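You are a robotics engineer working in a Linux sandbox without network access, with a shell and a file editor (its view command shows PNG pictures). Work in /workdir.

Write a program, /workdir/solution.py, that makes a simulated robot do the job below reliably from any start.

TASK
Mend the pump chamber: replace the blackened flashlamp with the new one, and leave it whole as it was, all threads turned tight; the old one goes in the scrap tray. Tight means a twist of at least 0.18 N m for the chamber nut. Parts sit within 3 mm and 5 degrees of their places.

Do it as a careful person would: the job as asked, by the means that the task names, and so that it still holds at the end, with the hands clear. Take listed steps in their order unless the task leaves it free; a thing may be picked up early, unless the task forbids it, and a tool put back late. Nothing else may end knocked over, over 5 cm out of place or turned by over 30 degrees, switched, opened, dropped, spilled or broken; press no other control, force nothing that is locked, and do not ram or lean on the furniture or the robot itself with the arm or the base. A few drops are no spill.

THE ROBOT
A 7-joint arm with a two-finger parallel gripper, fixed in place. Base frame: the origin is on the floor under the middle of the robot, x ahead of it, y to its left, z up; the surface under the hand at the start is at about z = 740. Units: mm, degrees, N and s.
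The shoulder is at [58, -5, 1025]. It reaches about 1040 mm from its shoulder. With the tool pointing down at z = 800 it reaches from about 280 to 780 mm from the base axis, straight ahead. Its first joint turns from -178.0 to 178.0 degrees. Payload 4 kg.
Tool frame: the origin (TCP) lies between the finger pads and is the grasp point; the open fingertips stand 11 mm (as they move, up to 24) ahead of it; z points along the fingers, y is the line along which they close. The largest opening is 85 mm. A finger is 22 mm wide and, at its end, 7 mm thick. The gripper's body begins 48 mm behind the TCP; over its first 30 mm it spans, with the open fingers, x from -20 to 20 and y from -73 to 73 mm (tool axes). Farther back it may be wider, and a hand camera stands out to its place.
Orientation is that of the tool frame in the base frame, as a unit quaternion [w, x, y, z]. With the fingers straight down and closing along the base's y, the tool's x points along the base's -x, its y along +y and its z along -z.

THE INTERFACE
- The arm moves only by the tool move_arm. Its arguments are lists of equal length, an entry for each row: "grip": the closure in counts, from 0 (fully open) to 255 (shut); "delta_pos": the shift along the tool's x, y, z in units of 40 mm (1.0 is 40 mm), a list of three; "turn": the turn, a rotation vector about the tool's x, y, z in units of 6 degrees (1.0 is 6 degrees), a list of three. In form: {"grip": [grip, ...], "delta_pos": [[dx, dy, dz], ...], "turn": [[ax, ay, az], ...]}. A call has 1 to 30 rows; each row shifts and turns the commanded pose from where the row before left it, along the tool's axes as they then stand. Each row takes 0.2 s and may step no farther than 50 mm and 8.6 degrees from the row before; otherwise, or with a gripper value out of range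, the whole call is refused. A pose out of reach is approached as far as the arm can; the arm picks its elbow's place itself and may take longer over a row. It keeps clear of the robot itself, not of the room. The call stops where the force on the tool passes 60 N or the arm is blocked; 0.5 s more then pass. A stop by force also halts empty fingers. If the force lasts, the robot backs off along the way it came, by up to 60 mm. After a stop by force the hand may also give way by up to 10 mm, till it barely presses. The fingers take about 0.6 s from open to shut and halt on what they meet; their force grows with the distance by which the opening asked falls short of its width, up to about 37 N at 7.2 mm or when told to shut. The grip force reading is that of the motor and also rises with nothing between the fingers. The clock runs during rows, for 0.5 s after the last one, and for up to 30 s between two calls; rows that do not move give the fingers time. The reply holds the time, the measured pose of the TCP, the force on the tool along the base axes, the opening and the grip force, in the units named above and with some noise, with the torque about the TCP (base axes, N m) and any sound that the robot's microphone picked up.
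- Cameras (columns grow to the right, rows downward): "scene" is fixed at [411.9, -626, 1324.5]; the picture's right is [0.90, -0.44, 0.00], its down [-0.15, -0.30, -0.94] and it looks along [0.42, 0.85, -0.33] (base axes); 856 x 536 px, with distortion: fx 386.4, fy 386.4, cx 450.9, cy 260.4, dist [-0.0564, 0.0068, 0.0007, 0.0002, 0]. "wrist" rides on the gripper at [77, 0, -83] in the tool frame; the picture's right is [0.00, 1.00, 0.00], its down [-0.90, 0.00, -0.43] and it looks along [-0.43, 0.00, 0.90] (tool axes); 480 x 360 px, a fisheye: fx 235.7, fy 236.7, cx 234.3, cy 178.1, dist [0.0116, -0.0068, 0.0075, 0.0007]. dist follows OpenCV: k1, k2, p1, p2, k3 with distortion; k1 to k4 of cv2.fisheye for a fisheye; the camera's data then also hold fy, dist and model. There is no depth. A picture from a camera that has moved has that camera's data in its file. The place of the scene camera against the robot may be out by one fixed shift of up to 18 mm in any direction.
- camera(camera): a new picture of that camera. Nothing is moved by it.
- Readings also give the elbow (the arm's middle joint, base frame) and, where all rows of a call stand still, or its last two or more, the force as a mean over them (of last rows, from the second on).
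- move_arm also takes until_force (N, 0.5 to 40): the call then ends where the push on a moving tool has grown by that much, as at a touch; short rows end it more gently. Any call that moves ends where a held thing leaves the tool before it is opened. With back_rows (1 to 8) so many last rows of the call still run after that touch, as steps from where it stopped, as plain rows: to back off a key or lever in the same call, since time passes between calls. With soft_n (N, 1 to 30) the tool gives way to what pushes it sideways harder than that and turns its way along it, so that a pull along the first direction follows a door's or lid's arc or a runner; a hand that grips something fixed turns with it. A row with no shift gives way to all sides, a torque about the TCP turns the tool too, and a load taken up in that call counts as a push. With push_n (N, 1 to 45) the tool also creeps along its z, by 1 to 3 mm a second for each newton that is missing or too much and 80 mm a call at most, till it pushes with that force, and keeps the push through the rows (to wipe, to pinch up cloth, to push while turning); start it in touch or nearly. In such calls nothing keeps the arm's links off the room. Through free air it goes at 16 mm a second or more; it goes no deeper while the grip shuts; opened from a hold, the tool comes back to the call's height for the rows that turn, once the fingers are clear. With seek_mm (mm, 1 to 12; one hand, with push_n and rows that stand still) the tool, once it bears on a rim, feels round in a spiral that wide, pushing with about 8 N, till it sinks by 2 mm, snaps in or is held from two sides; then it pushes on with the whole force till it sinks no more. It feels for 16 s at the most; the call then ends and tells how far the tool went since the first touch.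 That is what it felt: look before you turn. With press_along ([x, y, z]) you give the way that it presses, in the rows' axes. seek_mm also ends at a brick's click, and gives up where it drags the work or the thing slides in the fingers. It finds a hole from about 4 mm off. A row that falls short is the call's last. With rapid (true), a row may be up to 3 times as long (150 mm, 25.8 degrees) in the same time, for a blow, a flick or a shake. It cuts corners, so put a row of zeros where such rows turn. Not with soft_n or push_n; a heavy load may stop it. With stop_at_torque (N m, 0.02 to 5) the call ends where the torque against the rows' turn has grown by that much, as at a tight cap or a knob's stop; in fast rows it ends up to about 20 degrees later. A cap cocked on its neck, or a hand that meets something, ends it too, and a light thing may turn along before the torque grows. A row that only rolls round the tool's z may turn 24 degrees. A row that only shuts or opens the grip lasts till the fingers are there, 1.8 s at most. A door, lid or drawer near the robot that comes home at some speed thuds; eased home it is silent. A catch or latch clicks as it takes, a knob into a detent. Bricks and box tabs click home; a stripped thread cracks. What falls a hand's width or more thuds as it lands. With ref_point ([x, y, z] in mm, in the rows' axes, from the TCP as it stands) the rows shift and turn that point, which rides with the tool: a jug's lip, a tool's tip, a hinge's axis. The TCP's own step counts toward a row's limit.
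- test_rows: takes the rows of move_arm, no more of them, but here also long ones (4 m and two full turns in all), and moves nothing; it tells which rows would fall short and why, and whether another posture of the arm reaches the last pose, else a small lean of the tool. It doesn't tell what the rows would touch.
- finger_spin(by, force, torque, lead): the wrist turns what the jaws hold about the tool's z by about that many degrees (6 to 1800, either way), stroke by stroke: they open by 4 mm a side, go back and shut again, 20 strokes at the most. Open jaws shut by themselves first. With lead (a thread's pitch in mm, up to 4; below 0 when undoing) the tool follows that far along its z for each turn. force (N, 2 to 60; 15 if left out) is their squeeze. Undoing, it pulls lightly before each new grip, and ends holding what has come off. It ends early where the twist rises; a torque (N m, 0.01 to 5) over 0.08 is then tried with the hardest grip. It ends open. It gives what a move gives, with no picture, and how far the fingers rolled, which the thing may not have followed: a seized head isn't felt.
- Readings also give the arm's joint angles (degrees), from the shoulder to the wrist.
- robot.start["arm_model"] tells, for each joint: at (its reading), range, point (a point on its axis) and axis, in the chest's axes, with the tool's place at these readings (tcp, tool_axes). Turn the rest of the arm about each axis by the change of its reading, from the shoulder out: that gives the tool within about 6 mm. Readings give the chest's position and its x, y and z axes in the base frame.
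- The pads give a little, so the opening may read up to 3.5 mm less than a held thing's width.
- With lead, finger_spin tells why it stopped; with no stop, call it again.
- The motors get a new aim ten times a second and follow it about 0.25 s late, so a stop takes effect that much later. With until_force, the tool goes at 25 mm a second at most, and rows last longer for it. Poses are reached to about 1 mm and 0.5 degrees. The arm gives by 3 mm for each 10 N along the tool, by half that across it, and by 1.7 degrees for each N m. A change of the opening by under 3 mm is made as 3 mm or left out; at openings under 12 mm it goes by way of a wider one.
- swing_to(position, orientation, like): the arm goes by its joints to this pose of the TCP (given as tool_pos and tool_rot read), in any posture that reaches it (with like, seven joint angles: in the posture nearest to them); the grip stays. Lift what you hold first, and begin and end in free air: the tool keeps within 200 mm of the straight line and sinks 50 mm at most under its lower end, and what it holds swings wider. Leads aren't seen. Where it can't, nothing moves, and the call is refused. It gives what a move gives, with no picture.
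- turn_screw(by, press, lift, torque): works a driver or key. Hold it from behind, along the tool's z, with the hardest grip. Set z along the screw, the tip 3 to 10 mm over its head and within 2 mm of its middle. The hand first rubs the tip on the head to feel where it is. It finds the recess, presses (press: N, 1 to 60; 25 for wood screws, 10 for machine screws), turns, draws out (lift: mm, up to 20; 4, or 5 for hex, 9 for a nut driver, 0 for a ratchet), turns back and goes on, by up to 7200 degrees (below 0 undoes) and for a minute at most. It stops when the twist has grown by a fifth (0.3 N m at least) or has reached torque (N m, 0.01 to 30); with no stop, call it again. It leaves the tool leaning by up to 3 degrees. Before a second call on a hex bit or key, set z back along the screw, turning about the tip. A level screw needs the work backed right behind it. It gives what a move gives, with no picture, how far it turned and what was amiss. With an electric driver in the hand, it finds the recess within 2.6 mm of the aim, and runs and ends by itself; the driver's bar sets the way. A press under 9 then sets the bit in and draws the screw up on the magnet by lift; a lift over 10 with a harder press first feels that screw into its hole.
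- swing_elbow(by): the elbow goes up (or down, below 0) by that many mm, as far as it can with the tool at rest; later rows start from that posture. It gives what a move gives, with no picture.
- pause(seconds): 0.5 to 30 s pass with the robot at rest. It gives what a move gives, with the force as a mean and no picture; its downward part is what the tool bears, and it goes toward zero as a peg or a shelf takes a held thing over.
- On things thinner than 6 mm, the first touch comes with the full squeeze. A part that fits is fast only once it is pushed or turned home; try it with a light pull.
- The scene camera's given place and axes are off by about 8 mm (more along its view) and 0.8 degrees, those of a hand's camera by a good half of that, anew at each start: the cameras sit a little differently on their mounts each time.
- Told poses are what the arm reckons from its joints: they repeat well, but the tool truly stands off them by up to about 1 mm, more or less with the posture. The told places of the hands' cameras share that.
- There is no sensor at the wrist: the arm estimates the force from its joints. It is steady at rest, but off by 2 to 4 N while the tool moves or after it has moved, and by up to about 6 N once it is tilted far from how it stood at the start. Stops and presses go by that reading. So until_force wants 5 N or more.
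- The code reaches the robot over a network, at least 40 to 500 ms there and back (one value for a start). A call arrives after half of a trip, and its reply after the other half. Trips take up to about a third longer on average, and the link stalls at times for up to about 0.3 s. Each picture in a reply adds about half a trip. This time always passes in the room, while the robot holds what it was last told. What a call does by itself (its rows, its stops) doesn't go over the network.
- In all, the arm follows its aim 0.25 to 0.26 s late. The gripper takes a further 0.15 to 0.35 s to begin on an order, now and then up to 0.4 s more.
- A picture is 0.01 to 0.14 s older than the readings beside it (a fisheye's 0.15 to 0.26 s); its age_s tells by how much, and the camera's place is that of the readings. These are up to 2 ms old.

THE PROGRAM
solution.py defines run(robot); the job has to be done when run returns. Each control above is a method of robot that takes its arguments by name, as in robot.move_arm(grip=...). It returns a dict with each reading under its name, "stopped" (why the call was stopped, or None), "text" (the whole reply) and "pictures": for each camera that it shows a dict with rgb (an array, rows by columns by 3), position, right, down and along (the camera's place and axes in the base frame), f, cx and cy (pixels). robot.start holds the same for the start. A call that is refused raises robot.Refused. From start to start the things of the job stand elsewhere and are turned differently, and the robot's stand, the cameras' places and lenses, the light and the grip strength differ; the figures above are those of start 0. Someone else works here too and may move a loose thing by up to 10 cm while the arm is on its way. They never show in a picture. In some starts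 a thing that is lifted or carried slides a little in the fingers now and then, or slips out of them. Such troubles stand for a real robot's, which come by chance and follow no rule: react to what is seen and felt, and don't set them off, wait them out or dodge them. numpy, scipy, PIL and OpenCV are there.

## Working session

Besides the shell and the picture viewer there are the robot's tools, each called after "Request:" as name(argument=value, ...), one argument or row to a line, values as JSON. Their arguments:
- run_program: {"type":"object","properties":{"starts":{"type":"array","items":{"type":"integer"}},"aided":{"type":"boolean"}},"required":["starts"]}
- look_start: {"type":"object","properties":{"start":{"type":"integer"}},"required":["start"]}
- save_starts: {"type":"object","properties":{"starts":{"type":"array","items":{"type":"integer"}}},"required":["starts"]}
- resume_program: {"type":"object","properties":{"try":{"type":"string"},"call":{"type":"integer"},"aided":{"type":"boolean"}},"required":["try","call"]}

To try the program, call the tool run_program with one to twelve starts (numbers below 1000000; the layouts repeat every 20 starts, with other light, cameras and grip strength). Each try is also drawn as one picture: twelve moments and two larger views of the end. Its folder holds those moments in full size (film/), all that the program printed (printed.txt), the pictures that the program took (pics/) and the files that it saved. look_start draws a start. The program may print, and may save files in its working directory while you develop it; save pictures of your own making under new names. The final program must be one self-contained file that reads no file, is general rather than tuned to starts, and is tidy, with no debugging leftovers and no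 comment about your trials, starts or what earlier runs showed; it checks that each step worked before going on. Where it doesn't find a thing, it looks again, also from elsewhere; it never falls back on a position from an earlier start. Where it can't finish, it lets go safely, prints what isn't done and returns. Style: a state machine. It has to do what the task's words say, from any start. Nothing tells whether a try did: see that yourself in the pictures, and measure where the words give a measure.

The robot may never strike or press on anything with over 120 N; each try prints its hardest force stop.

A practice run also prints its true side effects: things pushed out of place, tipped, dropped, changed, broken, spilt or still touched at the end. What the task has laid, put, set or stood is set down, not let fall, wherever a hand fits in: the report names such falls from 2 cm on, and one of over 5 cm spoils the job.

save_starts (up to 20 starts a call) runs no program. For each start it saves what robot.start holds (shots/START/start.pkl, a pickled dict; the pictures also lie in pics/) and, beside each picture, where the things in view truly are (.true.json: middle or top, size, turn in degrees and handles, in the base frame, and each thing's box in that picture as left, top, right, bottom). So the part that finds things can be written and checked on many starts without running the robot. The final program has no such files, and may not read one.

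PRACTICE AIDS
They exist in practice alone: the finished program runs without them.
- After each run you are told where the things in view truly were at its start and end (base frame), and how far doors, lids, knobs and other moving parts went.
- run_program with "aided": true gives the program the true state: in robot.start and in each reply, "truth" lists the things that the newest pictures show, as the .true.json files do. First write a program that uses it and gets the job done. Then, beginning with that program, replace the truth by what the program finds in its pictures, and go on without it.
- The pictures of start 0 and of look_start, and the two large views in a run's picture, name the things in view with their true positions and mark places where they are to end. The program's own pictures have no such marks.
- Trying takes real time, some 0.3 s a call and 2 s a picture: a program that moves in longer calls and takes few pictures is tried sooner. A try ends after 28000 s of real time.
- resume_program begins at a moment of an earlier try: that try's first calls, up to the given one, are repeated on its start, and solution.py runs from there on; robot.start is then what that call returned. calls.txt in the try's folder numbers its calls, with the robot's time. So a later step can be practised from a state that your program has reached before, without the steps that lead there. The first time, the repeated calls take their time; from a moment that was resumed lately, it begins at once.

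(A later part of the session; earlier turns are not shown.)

```bash
cd /workdir && ls && ls dev runs && cat dev/lib0.py && cat dev/e12.py && cat dev/mont.py
```

```text
dev
pics
runs
shots
solution.py
start0
v
dev:
e1.py
e10.py
e11.py
e12.py
e2.py
e3.py
e4.py
e5.py
e6.py
e7.py
e8.py
e9.py
lib0.py
mont.py

runs:
002_start0
003_start0
004_start0
005_start0
006_start0
007_start0
008_start0
009_start0
010_start0
011_start0
012_start0
013_start0
014_start0
015_start0
016_start0
017_start0
018_start0
019_start1
019_start10
019_start11
019_start13
019_start2
019_start3
019_start4
019_start5
019_start6
019_start7
019_start8
019_start9
import math, time, pickle
import numpy as np, cv2
from scipy.spatial.transform import Rotation as Rot

DOWN = np.diag([-1.0, 1.0, -1.0])
def rz(d): return Rot.from_euler('z', d, degrees=True).as_matrix()
def ry(d): return Rot.from_euler('y', d, degrees=True).as_matrix()
def rx(d): return Rot.from_euler('x', d, degrees=True).as_matrix()
def down(yaw=0, pitch=0): return rz(yaw) @ ry(pitch) @ DOWN

class Arm:
    def __init__(s, robot, grip=0):
        s.robot = robot; s.grip = grip; s.n = 0; s.take(robot.start)
    def take(s, r):
        s.last = r
        if 'tool_pos' in r:
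            s.p = np.array(r['tool_pos'], float); q = list(r['tool_rot'])
            s.R = Rot.from_quat(q[1:] + q[:1]).as_matrix()
        return r
    def show(s, tag=''):
        r = s.last
        print(tag, {k: v for k, v in r.items() if k not in ('pictures', 'text', 'truth', 'chest position', 'chest axes', 'elbow', 'arm_model')}, list(r.get('pictures', {}) or {}))
    def go(s, p=None, R=None, grip=None, step=30., rest=0, **kw):
        p = s.p if p is None else np.array(p, float); R = s.R if R is None else R
        if grip is not None: s.grip = grip
        rv = Rot.from_matrix(s.R.T @ R).as_rotvec(degrees=True)
        d = p - s.p
        n = int(max(1, math.ceil(np.linalg.norm(d) / step), math.ceil(np.linalg.norm(rv) / 8.)))
        rows = []; Rc = s.R.copy(); dR = Rot.from_rotvec(rv / n, degrees=True).as_matrix()
        for i in range(n):
            rows.append(((Rc.T @ d / n / 40).tolist(), (rv / n / 6).tolist())); Rc = Rc @ dR
        rows += [([0, 0, 0], [0, 0, 0])] * rest
        for i in range(0, len(rows), 30):
            c = rows[i:i + 30]
            r = s.take(s.robot.move_arm(grip=[s.grip] * len(c), delta_pos=[a for a, b in c], turn=[b for a, b in c], **kw))
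            if r['stopped']: break
        return r
    def still(s, n=3, grip=None, **kw):
        if grip is not None: s.grip = grip
        return s.take(s.robot.move_arm(grip=[s.grip] * n, delta_pos=[[0, 0, 0]] * n, turn=[[0, 0, 0]] * n, **kw))
    def snap(s, name, cam='wrist'):
        r = s.robot.camera(camera=cam)
        pic = dict(r['pictures'][cam]); pic['tool_pos'] = r.get('tool_pos', s.p); pic['tool_rot'] = r.get('tool_rot', s.last['tool_rot']); pic['truth'] = r.get('truth'); pic['gap'] = s.last['finger_gap']
        pickle.dump(pic, open(f'{name}.pkl', 'wb'))
        return r
    def fine(s, p, R, tol=0.35, n=8):
        for i in range(n):
            s.go(p, R, rest=1)
            if np.linalg.norm((s.p-p)[:2])<tol: break
    def brief(s, tag=''):
        r = s.last
        skip = ('pictures', 'text', 'truth', 'chest position', 'chest axes', 'elbow', 'arm_model', 'tool_rot', 'tool_pos','t','ft_force','torque','finger_gap','grasp_force','joint angles', "joints allow a turn about the tool's z of",'mean force')
        e = Rot.from_matrix(s.R @ DOWN.T).as_euler('ZYX', degrees=True)
        print(tag, 't', r['t'], 'p', r['tool_pos'], 'ypr', np.round(e, 1).tolist(), 'F', r.get('mean force', r['ft_force']), 'T', r['torque'], 'gap', r['finger_gap'], r['grasp_force'], 'J', [round(j) for j in r['joint angles']], {k: str(v)[:70] for k, v in r.items() if k not in skip and v is not None and not k.startswith('stopped in')})
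    def truth(s, name, keys=('lamp', 'chamber c', 'nut', 'refl'), cam='wrist'):
        r = s.snap(name, cam)
        T = r['truth']; T = T['things'] if isinstance(T, dict) else T
        for t in T:
            if any(k in t['name'] for k in keys): print('     ', *[v for k, v in t.items() if k != 'box'])
        return T
def G(gap): return int(round(min(255, max(0, (85.1 - gap) * 3.0))))
def roll(a, deg, dz=0, per=23.9, rest=0, **kw):
    n = int(math.ceil(abs(deg)/per))
    return a.take(a.robot.move_arm(grip=[a.grip]*(n+rest), delta_pos=[[0,0,dz/n/40]]*n+[[0,0,0]]*rest, turn=[[0,0,deg/n/6]]*n+[[0,0,0]]*rest, **kw))
def nut(a, name='tmp'):
    r=a.snap(name); T=r['truth']; T = T['things'] if isinstance(T, dict) else T
    for t in T:
        if 'nut' in t['name'] and t['centre'][2]>790: print('      nut',t['centre'],t['yaw'],t['tilt'])
class Arm2(Arm):
    def __init__(s, robot):
        Arm.__init__(s, robot); s.cp=s.p.copy(); s.cR=s.R.copy(); s.yaw=360. if s.last['joint angles'][6]>0 else 0.; s.errs=[]; s.k=0
    def sync(s):
        s.cp=s.p.copy(); s.cR=s.R.copy()
        y=Rot.from_matrix(s.R @ DOWN.T).as_euler('ZYX', degrees=True)[0]
        g=s.last['joint angles'][6]+180+math.degrees(math.atan2(s.p[1],s.p[0]))
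        s.yaw=g+(y-g+180)%360-180
    def to(s,p,yaw=None,grip=None,step=30.,rest=0,**kw):
        p=np.array(p,float); yaw=s.yaw if yaw is None else yaw
        if grip is not None: s.grip=grip
        n=int(max(1,math.ceil(np.linalg.norm(p-s.cp)/step),math.ceil(abs(yaw-s.yaw)/7.5)))
        rows=[];Rc=s.cR
        for i in range(n):
            Rn=down(s.yaw+(yaw-s.yaw)*(i+1)/n)
            rv=Rot.from_matrix(Rc.T@Rn).as_rotvec(degrees=True); rv*=min(1,8.5/max(1e-9,np.linalg.norm(rv)))
            rows.append(((Rc.T@(p-s.cp)/n/40).tolist(),(rv/6).tolist())); Rc=Rc@Rot.from_rotvec(rv,degrees=True).as_matrix()
        rows += [([0, 0, 0], [0, 0, 0])] * rest
        for i in range(0, len(rows), 30):
            c = rows[i:i + 30]
            r = s.take(s.robot.move_arm(grip=[s.grip] * len(c), delta_pos=[a for a, b in c], turn=[b for a, b in c], **kw))
            if r['stopped']:
                if 'changed by as much' not in r['stopped']: print('STOP',r['t'],r['stopped'],r['tool_pos'],r['finger_gap'])
                s.sync(); return r
        s.errs.append(np.r_[s.p-p,Rot.from_matrix(s.R@Rc.T).as_rotvec(degrees=True),rest])
        s.cp=p+0.2*(s.p-p); s.cR=Rot.from_rotvec(0.2*Rot.from_matrix(s.R@Rc.T).as_rotvec()).as_matrix()@Rc; s.yaw=yaw
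        return r
    def take(s,r):
        extra=[k for k in r if 'sound' in k or 'hear' in k]
        if extra: print('SOUND',r.get('t'),[(k,r[k]) for k in extra])
        return Arm.take(s,r)
    def see(s,tag,key=None,near=None):
        s.k+=1; T=s.snap(f'{s.k:03d}_{tag}')['truth']
        if key is None: return
        c=[t for t in T if key in t['name'] and 'centre' in t]
        if not c or (key=='nut' and len(c)<2):
            T=s.robot.camera(camera='scene')['truth']; c+=[t for t in T if key in t['name'] and 'centre' in t]
        if not c: raise RuntimeError('not seen '+key)
        if near is not None: c.sort(key=lambda t:np.linalg.norm(np.array(t['centre'])[:2]-near[:2]))
        t=c[0]; t['c']=np.array(t['centre']); return t
SPEC={'nut':(19,45,26),'cover':(22,70,50),'refl':(18,55,36),'black':(19.5,24,9.5),'new':(19.5,30,9.5)}
def near_yaw(y,period,mid=180): return mid+(y-mid+period/2)%period-period/2
def pick(a,key,guess):
    dz,op,w=SPEC[key]
    for it in range(5):
        a.to([a.cp[0],a.cp[1],max(a.cp[2],860)]); a.to([guess[0],guess[1],870],grip=0,rest=2); t=a.see('find_'+key,key,guess)
        if np.linalg.norm(t['c'][:2]-guess[:2])>5: print('MOVED',a.last['t'],key,guess,t['c'],t['yaw'],t['tilt'])
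        if t['c'][2]<730 or (t['tilt']>30 and key in('cover','refl','nut')): print(t); raise RuntimeError('bad pose')
        yaw=a.yaw if key=='nut' else near_yaw(t['yaw'],180,170)
        if key=='new' and t['c'][0]>C[0]+60: yaw=near_yaw(t['yaw'],180,0)%360
        a.to(t['c']+[0,0,dz+55],yaw,grip=G(op),rest=2) if np.linalg.norm(t['c'][:2]-guess[:2])<5 and abs(yaw-a.yaw)<5 else (a.to([t['c'][0],t['c'][1],870],yaw),a.to(t['c']+[0,0,dz+55],yaw,grip=G(op),rest=2))
        t2=a.see('hover_'+key,key,t['c']); guess=t2['c']
        if np.linalg.norm(t2['c']-t['c'])>3: print('MOVED2',a.last['t'],key,t['c'],t2['c'],t2['yaw']); continue
        a.to(t['c']+[0,0,dz],step=15,rest=2); t2=a.see('at_'+key,key,t['c']); guess=t2['c']
        if np.linalg.norm(t2['c']-t['c'])>3: print('MOVED3',a.last['t'],key,t['c'],t2['c'],t2['yaw']); continue
        a.still(1,grip=255); return a.see('shut_'+key,key,t['c'])
def carry(a,key,dest,yaw,seat=False):
    dz,op,w=SPEC[key]; log=[]
    def chk(tag):
        t=a.see(tag+'_'+key,key,a.p); off=a.R.T@(t['c']-a.p); log.append(np.round(off).astype(int).tolist()+[t['tilt'],t['foot_top_z'][1]-t['foot_top_z'][0]])
        if a.last['finger_gap']<w-4 or np.linalg.norm(off)>45:
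            a.still(4,grip=G(op)); t=a.see('lost_'+key,key,a.p); a.snap(f'{a.k:03d}_scene','scene'); print('LOST',a.last['t'],key,tag,log,'tool',a.p,'now',t['c'],t['yaw'],t['tilt'],t['foot_top_z']); return t,None
        return t,off
    H=880 if key=='cover' else 850
    for tag,p,y in (('up',[a.cp[0],a.cp[1],H],None),('over',[dest[0],dest[1],H],yaw),('pre',np.array(dest)+[0,0,dz+(38 if key=='cover' else 32 if key=='refl' else 22)],yaw)):
        a.to(p,y,step=10 if tag!='over' else 25,rest=2); t,off=chk(tag)
        if off is None: return t['c']
    o=a.R@off; o[0]=0
    for i in range(4):
        a.to(np.array(dest)-o+[0,0,a.cp[2]-dest[2]+o[2]],rest=2)
        if not seat or np.linalg.norm(a.errs[-1][:2])<0.4: break
    a.to(np.array(dest)-o-[0,0,5],step=2,until_force=6); t,off=chk('down')
    a.still(1,grip=G(min(op,w+14))); a.to(a.cp+[0,0,50],rest=2); t=a.see('left_'+key,key,np.array(dest))
    print(key,log,'end',t['c']-dest,t['yaw'],t['tilt'])
    return None if np.linalg.norm(t['c']-dest)<(3 if seat else 15) else t['c']
def move(a,key,src,dest,yaw,seat=False):
    for i in range(4):
        t=pick(a,key,np.array(src,float))
        if key=='new': yaw=90 if math.cos(math.radians(t['yaw']+180-a.yaw))>0 else 270
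        src=carry(a,key,np.array(dest,float),yaw,seat)
        if src is None: return
    raise RuntimeError('failed '+key)
def run(robot):
    global C
    a=Arm2(robot); T=robot.start['truth']
    C=np.array([t for t in T if 'cover' in t['name']][0]['centre']); C[2]=0
    L=[t for t in T if 'new' in t['name']][0]['centre']
    try:
        ys=(270,180,90) if a.yaw>180 else (90,180,270)
        a.to(C+[0,0,1000],ys[0],rest=2); a.see('high')
        for y in ys:
            x=down(y)[:,0]
            a.to(C-70*x+[0,0,900],y,rest=2); a.see('cal')
            a.to(C-(0 if y!=180 else 30)*x+[0,0,850],y,rest=2); a.see('cal')
        a.to(C+[0,0,980],rest=2); a.see('high')
        a.to(C+[0,0,840],grip=255,rest=2); a.see('cal'); a.to(C+[0,0,815],step=1.5,until_force=6); print('touch',a.p[2]); a.to(C+[0,0,860])
        park={-1:C+[-95,-122,747],1:C+[-95,122,747]}
        for sgn in (-1,1):
            N=C+[0,81*sgn,0]; y=90 if sgn>0 else 270
            a.to([a.cp[0],a.cp[1],860]); a.to(N+[0,0,860],y,grip=G(45),rest=2); a.see('onstud_nut'); a.to(N+[0,0,860],50); a.to(N+[0,0,827.5])
            for i in range(9):
                a.still(1,grip=255); roll(a,-260,-0.7 if i<8 else 0); a.still(1,grip=G(36))
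                if i<8: roll(a,260)
            a.sync(); a.to(N+[0,0,870]); a.to(N+[0,0,870],y)
            move(a,'nut',N+[0,0,814],park[sgn],y)
        a.to([a.cp[0],a.cp[1],870])
        move(a,'cover',C+[0,0,783],C+[-95,0,757.5],90)
        a.to([a.cp[0],a.cp[1],870]); a.to(C+[0,100,950],rest=2); tray=a.see('high','tray')
        lamp=a.see('high','new'); print('lamp',L,lamp['c'],'tray',tray['c']-C); L=lamp['c']
        cands=[C+[u,v,755] for u,v in((100,60),(100,-60),(-95,190),(-95,-190))]
        RP=max(cands,key=lambda p:min(np.linalg.norm(p-L)-61,np.linalg.norm(p-tray['c'])-90,70))
        move(a,'refl',C+[0,0,779],RP,90)
        a.to([a.cp[0],a.cp[1],870]); a.to([tray['c'][0]-20,tray['c'][1],900],90,rest=2); t2=a.see('tray','tray')
        if np.linalg.norm(t2['c']-tray['c'])>3: print('TRAY MOVED',tray['c'],t2['c'])
        move(a,'black',C+[0,0,780],[t2['c'][0],t2['c'][1],750],near_yaw(t2['yaw'],180,90))
        move(a,'new',L,C+[0,0,780],90,True)
        a.to([a.cp[0],a.cp[1],870],90)
        move(a,'refl',RP,C+[0,0,779],90,True)
        move(a,'cover',C+[-95,0,757.5],C+[0,0,783.5],90,True)
        for sgn in (1,-1):
            y=90 if sgn>0 else 270
            a.to([a.cp[0],a.cp[1],880],y)
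            move(a,'nut',park[sgn],C+[0,81*sgn,814],y,True)
    except RuntimeError as e: print('FAIL',e)
    E=np.array(a.errs); np.save('errs.npy',E); print('err sd',np.round(E[E[:,6]>0].std(0),2))
import sys,pickle,cv2,numpy as np
# usage: mont.py out scale cols [rot] files
out=sys.argv[1]; sc=float(sys.argv[2]); cols=int(sys.argv[3]); fs=sys.argv[4:]
rot=False
if fs[0]=='rot': rot=True; fs=fs[1:]
ims=[]
for f in fs:
    im=pickle.load(open(f,'rb'))['rgb'][...,::-1] if f.endswith('pkl') else cv2.imread(f)
    if rot: im=im[::-1,::-1]
    im=cv2.resize(np.ascontiguousarray(im),None,fx=sc,fy=sc,interpolation=cv2.INTER_CUBIC)
    cv2.putText(im,f.replace('runs/','').replace('pics/',''),(5,15),0,0.45,(0,255,0),1)
    ims.append(im)
H=max(i.shape[0] for i in ims);W=max(i.shape[1] for i in ims)
ims=[cv2.copyMakeBorder(i,0,H-i.shape[0],0,W-i.shape[1],0) for i in ims]
while len(ims)%cols: ims.append(np.zeros_like(ims[0]))
cv2.imwrite(out,np.vstack([np.hstack(ims[i:i+cols]) for i in range(0,len(ims),cols)]))
```

```bash
cd /workdir && ls runs/019_start1 | head -150 && cat shots/0/pics/*wrist*.true.json | head -100; df -h /workdir
```

```text
001_high.pkl
002_cal.pkl
003_cal.pkl
004_cal.pkl
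005_cal.pkl
006_cal.pkl
007_cal.pkl
008_high.pkl
009_cal.pkl
010_onstud_nut.pkl
011_find_nut.pkl
012_hover_nut.pkl
013_at_nut.pkl
014_shut_nut.pkl
015_up_nut.pkl
016_over_nut.pkl
017_pre_nut.pkl
018_down_nut.pkl
019_left_nut.pkl
020_onstud_nut.pkl
021_find_nut.pkl
022_hover_nut.pkl
023_at_nut.pkl
024_shut_nut.pkl
025_up_nut.pkl
026_over_nut.pkl
027_pre_nut.pkl
028_down_nut.pkl
029_left_nut.pkl
030_find_cover.pkl
031_hover_cover.pkl
032_at_cover.pkl
033_shut_cover.pkl
034_up_cover.pkl
035_over_cover.pkl
036_pre_cover.pkl
037_down_cover.pkl
038_left_cover.pkl
039_high.pkl
040_high.pkl
041_find_refl.pkl
042_hover_refl.pkl
043_at_refl.pkl
044_shut_refl.pkl
045_up_refl.pkl
046_over_refl.pkl
047_pre_refl.pkl
048_down_refl.pkl
049_left_refl.pkl
050_tray.pkl
051_find_black.pkl
052_hover_black.pkl
053_at_black.pkl
054_shut_black.pkl
055_up_black.pkl
056_over_black.pkl
057_pre_black.pkl
058_down_black.pkl
059_left_black.pkl
060_find_new.pkl
061_hover_new.pkl
062_at_new.pkl
063_shut_new.pkl
064_up_new.pkl
065_over_new.pkl
066_pre_new.pkl
067_down_new.pkl
068_left_new.pkl
069_find_refl.pkl
070_hover_refl.pkl
071_at_refl.pkl
072_shut_refl.pkl
073_up_refl.pkl
074_over_refl.pkl
075_pre_refl.pkl
076_down_refl.pkl
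077_left_refl.pkl
078_find_cover.pkl
079_hover_cover.pkl
080_at_cover.pkl
081_shut_cover.pkl
082_up_cover.pkl
083_over_cover.pkl
084_pre_cover.pkl
085_down_cover.pkl
086_left_cover.pkl
087_find_nut.pkl
088_hover_nut.pkl
089_at_nut.pkl
090_shut_nut.pkl
091_up_nut.pkl
092_over_nut.pkl
093_pre_nut.pkl
094_down_nut.pkl
095_left_nut.pkl
096_find_nut.pkl
097_hover_nut.pkl
098_at_nut.pkl
099_shut_nut.pkl
100_up_nut.pkl
101_over_nut.pkl
102_pre_nut.pkl
103_down_nut.pkl
104_left_nut.pkl
calls.txt
errs.npy
film
film.png
pics
printed.txt
solution.py
{"time_s": 0.0, "things": [{"name": "new flashlamp", "centre": [567.0, -98.0, 746.0], "size": [122.0, 12.0, 12.0], "yaw": 57.0, "tilt": 0, "foot_top_z": [740.0, 752.0], "box": [95, 125, 161, 170]}, {"name": "chamber cover", "centre": [440.0, -20.0, 783.0], "size": [188.0, 50.0, 35.0], "yaw": -90.0, "tilt": 0, "foot_top_z": [766.0, 801.0], "box": [82, 39, 230, 94]}, {"name": "chamber nut", "centre": [440.0, 61.0, 808.0], "size": [26.0, 26.0, 14.0], "yaw": -90.0, "tilt": 0, "foot_top_z": [801.0, 815.0], "box": [206, 48, 230, 70]}, {"name": "chamber nut", "centre": [440.0, -101.0, 808.0], "size": [26.0, 26.0, 14.0], "yaw": -90.0, "tilt": 0, "foot_top_z": [801.0, 815.0], "box": [82, 60, 106, 86]}, {"name": "scrap tray", "top": [435.0, 219.0, 744.0], "size": [155.0, 80.0], "yaw": -53.0}, {"name": "scrap tray", "centre": [435.0, 219.0, 751.0], "size": [165.0, 90.0, 22.0], "yaw": -53.0, "tilt": 0, "foot_top_z": [740.0, 762.0], "box": [263, 0, 391, 123]}, {"name": "pump chamber leaflet", "centre": [743.0, -136.0, 873.0], "size": [420.0, 193.0, 265.0], "yaw": -92.0, "tilt": 0, "foot_top_z": [740.0, 1005.0], "box": [-26, 185, 234, 388]}, {"name": "microscope leaflet", "centre": [751.0, 310.0, 873.0], "size": [420.0, 193.0, 265.0], "yaw": 90.0, "tilt":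 0, "foot_top_z": [740.0, 1005.0], "box": [244, 184, 507, 361]}, {"name": "purple lens cap", "centre": [537.0, 392.0, 746.0], "size": [28.0, 28.0, 12.0], "yaw": -90.0, "tilt": 0, "foot_top_z": [740.0, 752.0], "box": [397, 124, 413, 142]}, {"name": "green lens cap", "centre": [601.0, 392.0, 746.0], "size": [40.0, 40.0, 12.0], "yaw": -90.0, "tilt": 0, "foot_top_z": [740.0, 752.0], "box": [388, 154, 408, 176]}, {"name": "red lens cap", "centre": [473.0, 392.0, 746.0], "size": [32.0, 32.0, 12.0], "yaw": -90.0, "tilt": 0, "foot_top_z": [740.0, 752.0], "box": [400, 88, 420, 110]}, {"name": "blue lens cap", "centre": [409.0, 392.0, 746.0], "size": [44.0, 44.0, 12.0], "yaw": -90.0, "tilt": 0, "foot_top_z": [740.0, 752.0], "box": [399, 46, 428, 80]}]}Filesystem      Size  Used Avail Use% Mounted on
/dev/vda        252G  2.6G   79G   4% /
```

```bash
cd /workdir && python3 dev/mont.py v/a.png 1 4 runs/019_start1/00[1-9]*.pkl runs/019_start1/01[0-2]*.pkl && python3 dev/mont.py v/b.png 1 4 runs/019_start1/0{13,14,17,18,31,32,33,36,42,43,44,47}*.pkl && python3 dev/mont.py v/c.png 1 4 runs/019_start1/0{50,52,53,54,57,59,61,62,63,66,67,68}*.pkl
```

```text
(no output)
```

View /workdir/v/a.png

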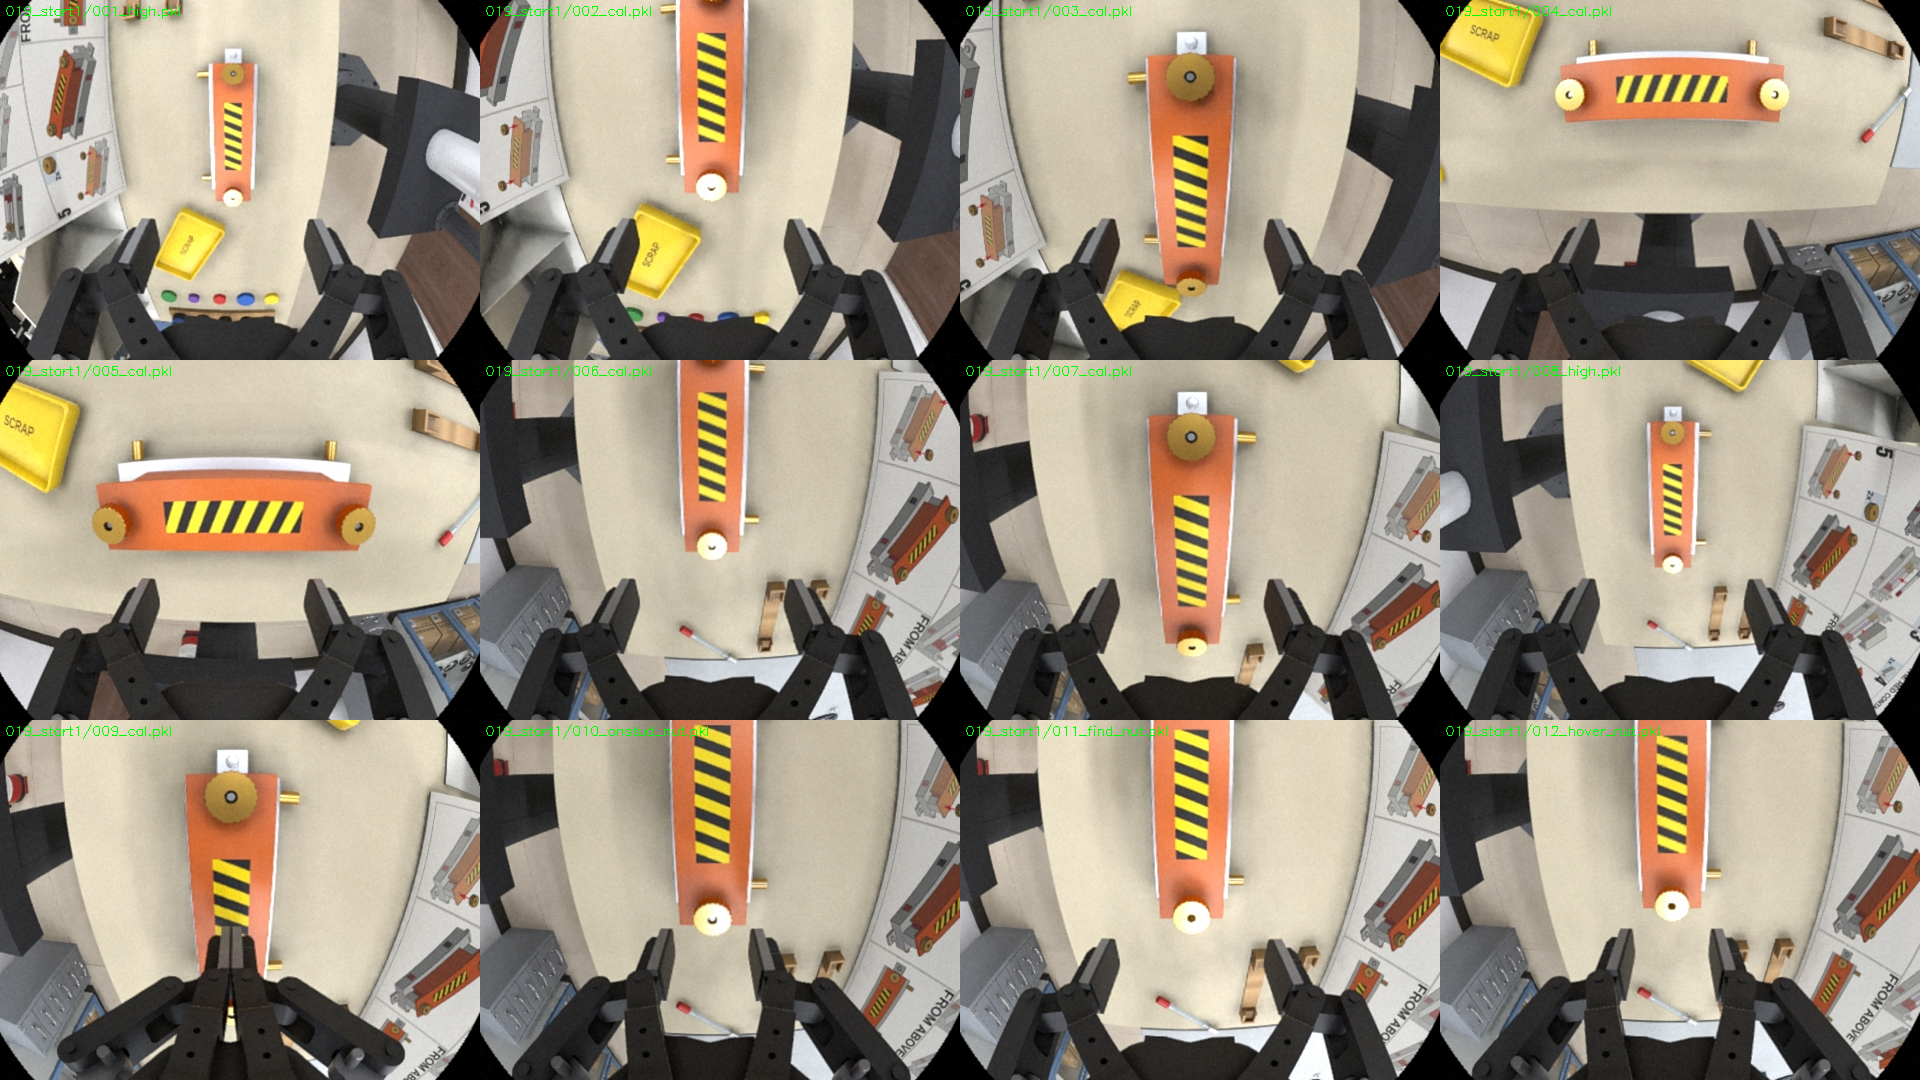

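View /workdir/v/b.png

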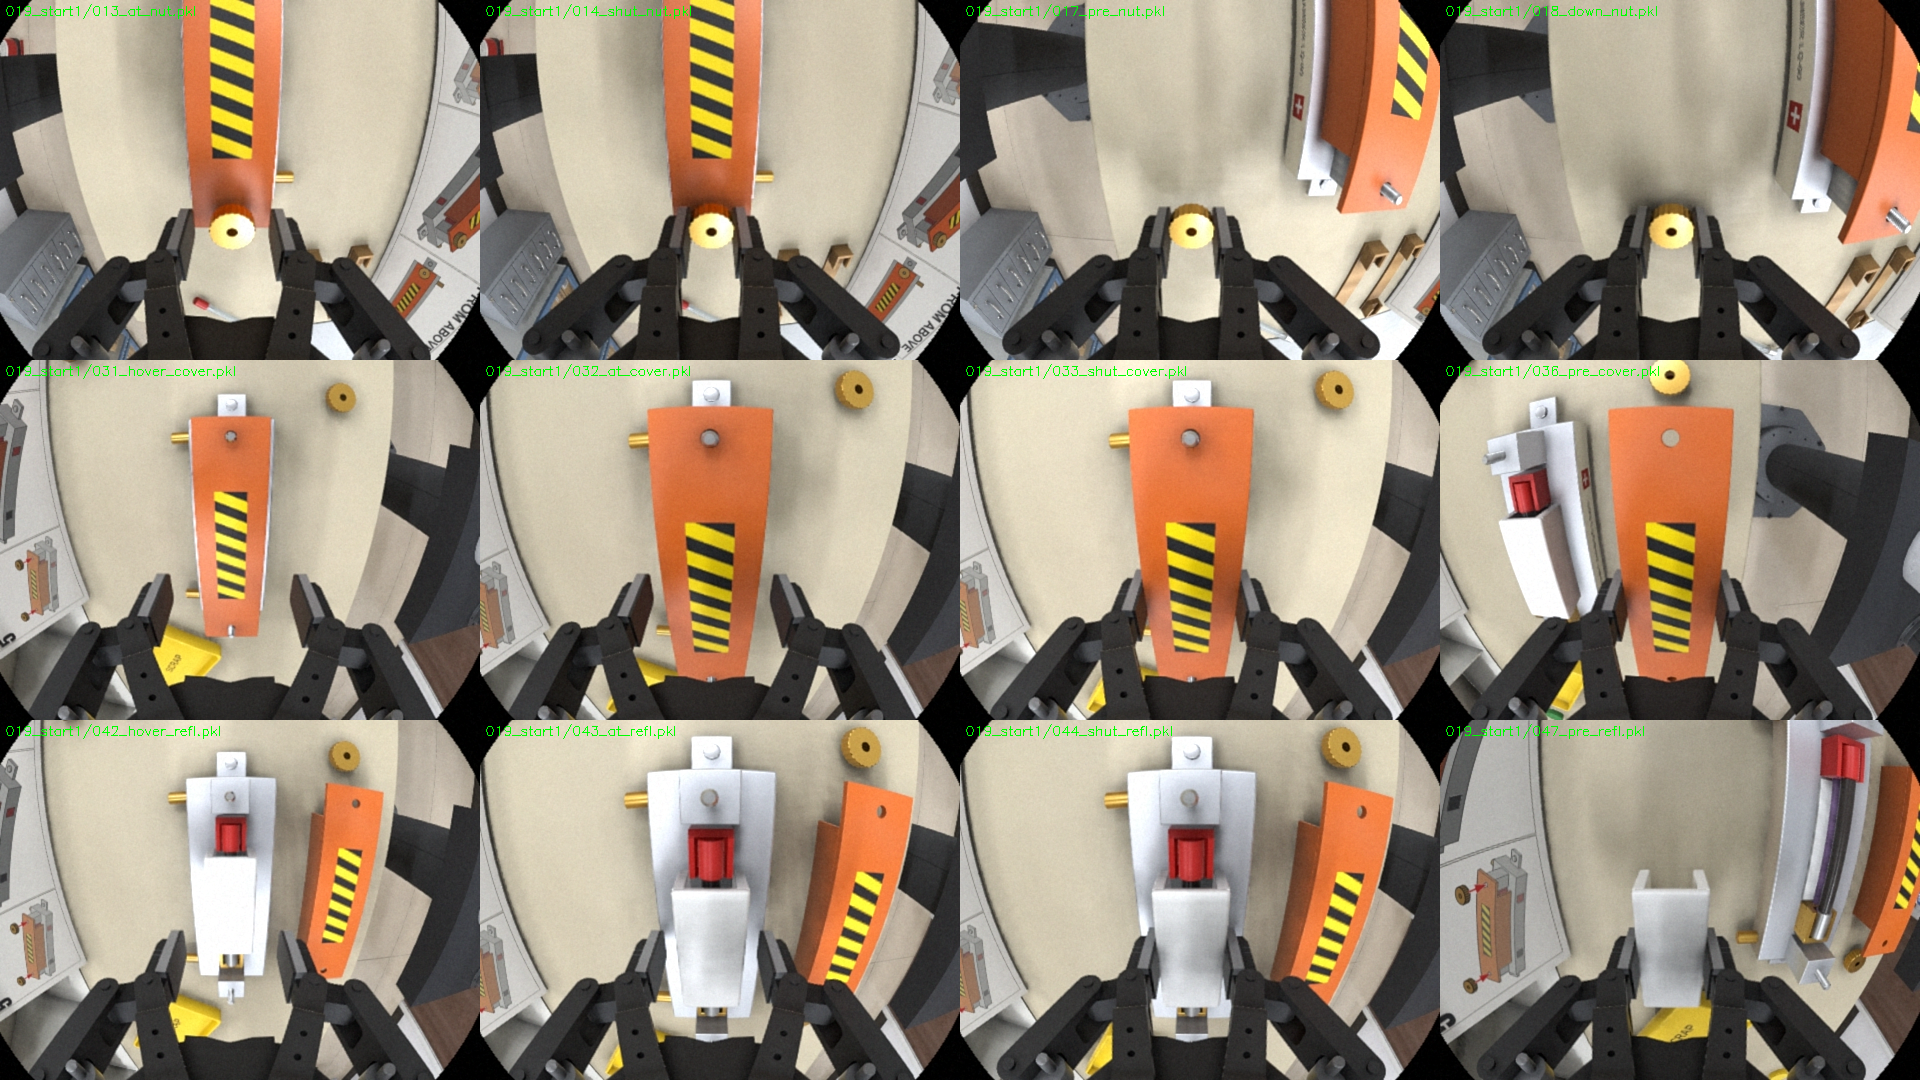

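View /workdir/v/c.png

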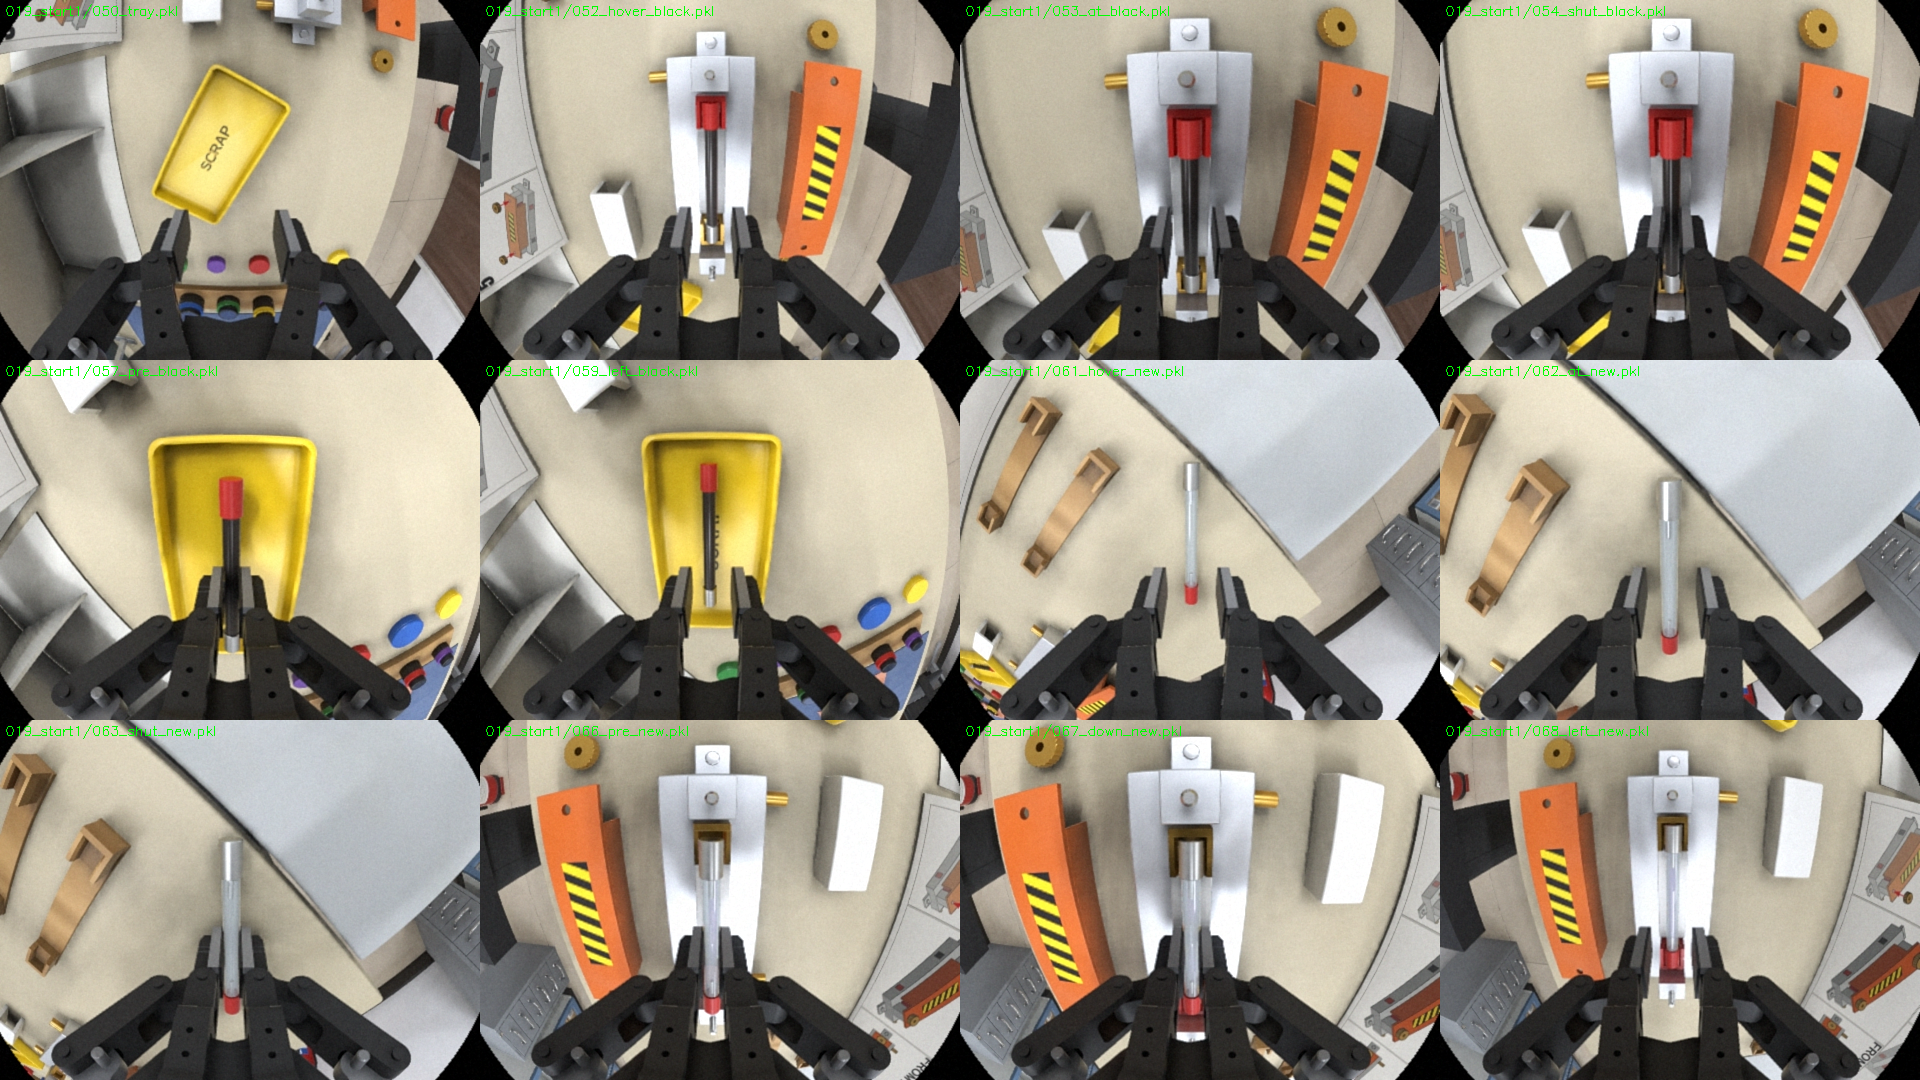

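```bash
cd /workdir && python3 dev/mont.py v/a.png 0.8 5 $(for i in $(seq 0 19); do echo shots/$i/pics/*wrist.png; done) && python3 - <<'E'
import json,glob,pickle,collections
S=collections.defaultdict(set)
for i in range(20):
    for f in glob.glob(f'shots/{i}/pics/*.true.json'):
        for t in json.load(open(f))['things']:
            if 'centre' in t: S[t['name']].add((tuple(t['size']),t['centre'][2]))
for k,v in S.items(): print(k,len(v),list(v)[:3])
p=pickle.load(open('runs/019_start1/003_cal.pkl','rb'))
print({k:v for k,v in p.items() if k not in('rgb','truth')})
s=pickle.load(open('shots/3/start.pkl','rb')); print(s.keys(), {k:v for k,v in s['pictures']['wrist'].items() if k!='rgb'})
E
```

```text
new flashlamp 1 [((122.0, 12.0, 12.0), 746.0)]
chamber cover 1 [((188.0, 50.0, 35.0), 783.0)]
chamber nut 1 [((26.0, 26.0, 14.0), 808.0)]
scrap tray 1 [((165.0, 90.0, 22.0), 751.0)]
pump chamber leaflet 1 [((420.0, 193.0, 265.0), 873.0)]
microscope leaflet 1 [((420.0, 193.0, 265.0), 873.0)]
purple lens cap 1 [((28.0, 28.0, 12.0), 746.0)]
green lens cap 1 [((40.0, 40.0, 12.0), 746.0)]
red lens cap 1 [((32.0, 32.0, 12.0), 746.0)]
blue lens cap 1 [((44.0, 44.0, 12.0), 746.0)]
yellow lens cap 1 [((36.0, 36.0, 12.0), 746.0)]
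{'position': array([487.8, -97.3, 932.4]), 'right': array([-1.e+00, -3.e-03, -1.e-04]), 'down': array([-0.0027,  0.9035,  0.4285]), 'along': array([-0.0012,  0.4285, -0.9035]), 'f': 235.7, 'cx': 234.3, 'cy': 178.1, 'fy': 236.7, 'dist': array([ 0.0116, -0.0068,  0.0075,  0.0007]), 'model': 'fisheye', 'age_s': 0.193, 'tool_pos': array([489.5, -20.2, 849.2]), 'tool_rot': [-0.001, -0.707, 0.707, 0.0], 'gap': 85.1}
dict_keys(['stopped', 'text', 't', 'tool_pos', 'tool_rot', 'ft_force', 'torque', 'finger_gap', 'grasp_force', 'joint angles', 'elbow', 'chest position', 'chest axes', 'pictures', 'arm_model']) {'position': array([ 273.4,  298.8, 1115.3]), 'right': array([-0.0018,  1.    , -0.0011]), 'down': array([0.9028, 0.0021, 0.43  ]), 'along': array([ 4.300e-01, -2.000e-04, -9.028e-01]), 'f': 235.7, 'cx': 234.3, 'cy': 178.1, 'fy': 236.7, 'dist': array([ 0.0116, -0.0068,  0.0075,  0.0007]), 'model': 'fisheye', 'age_s': 0.173}
```

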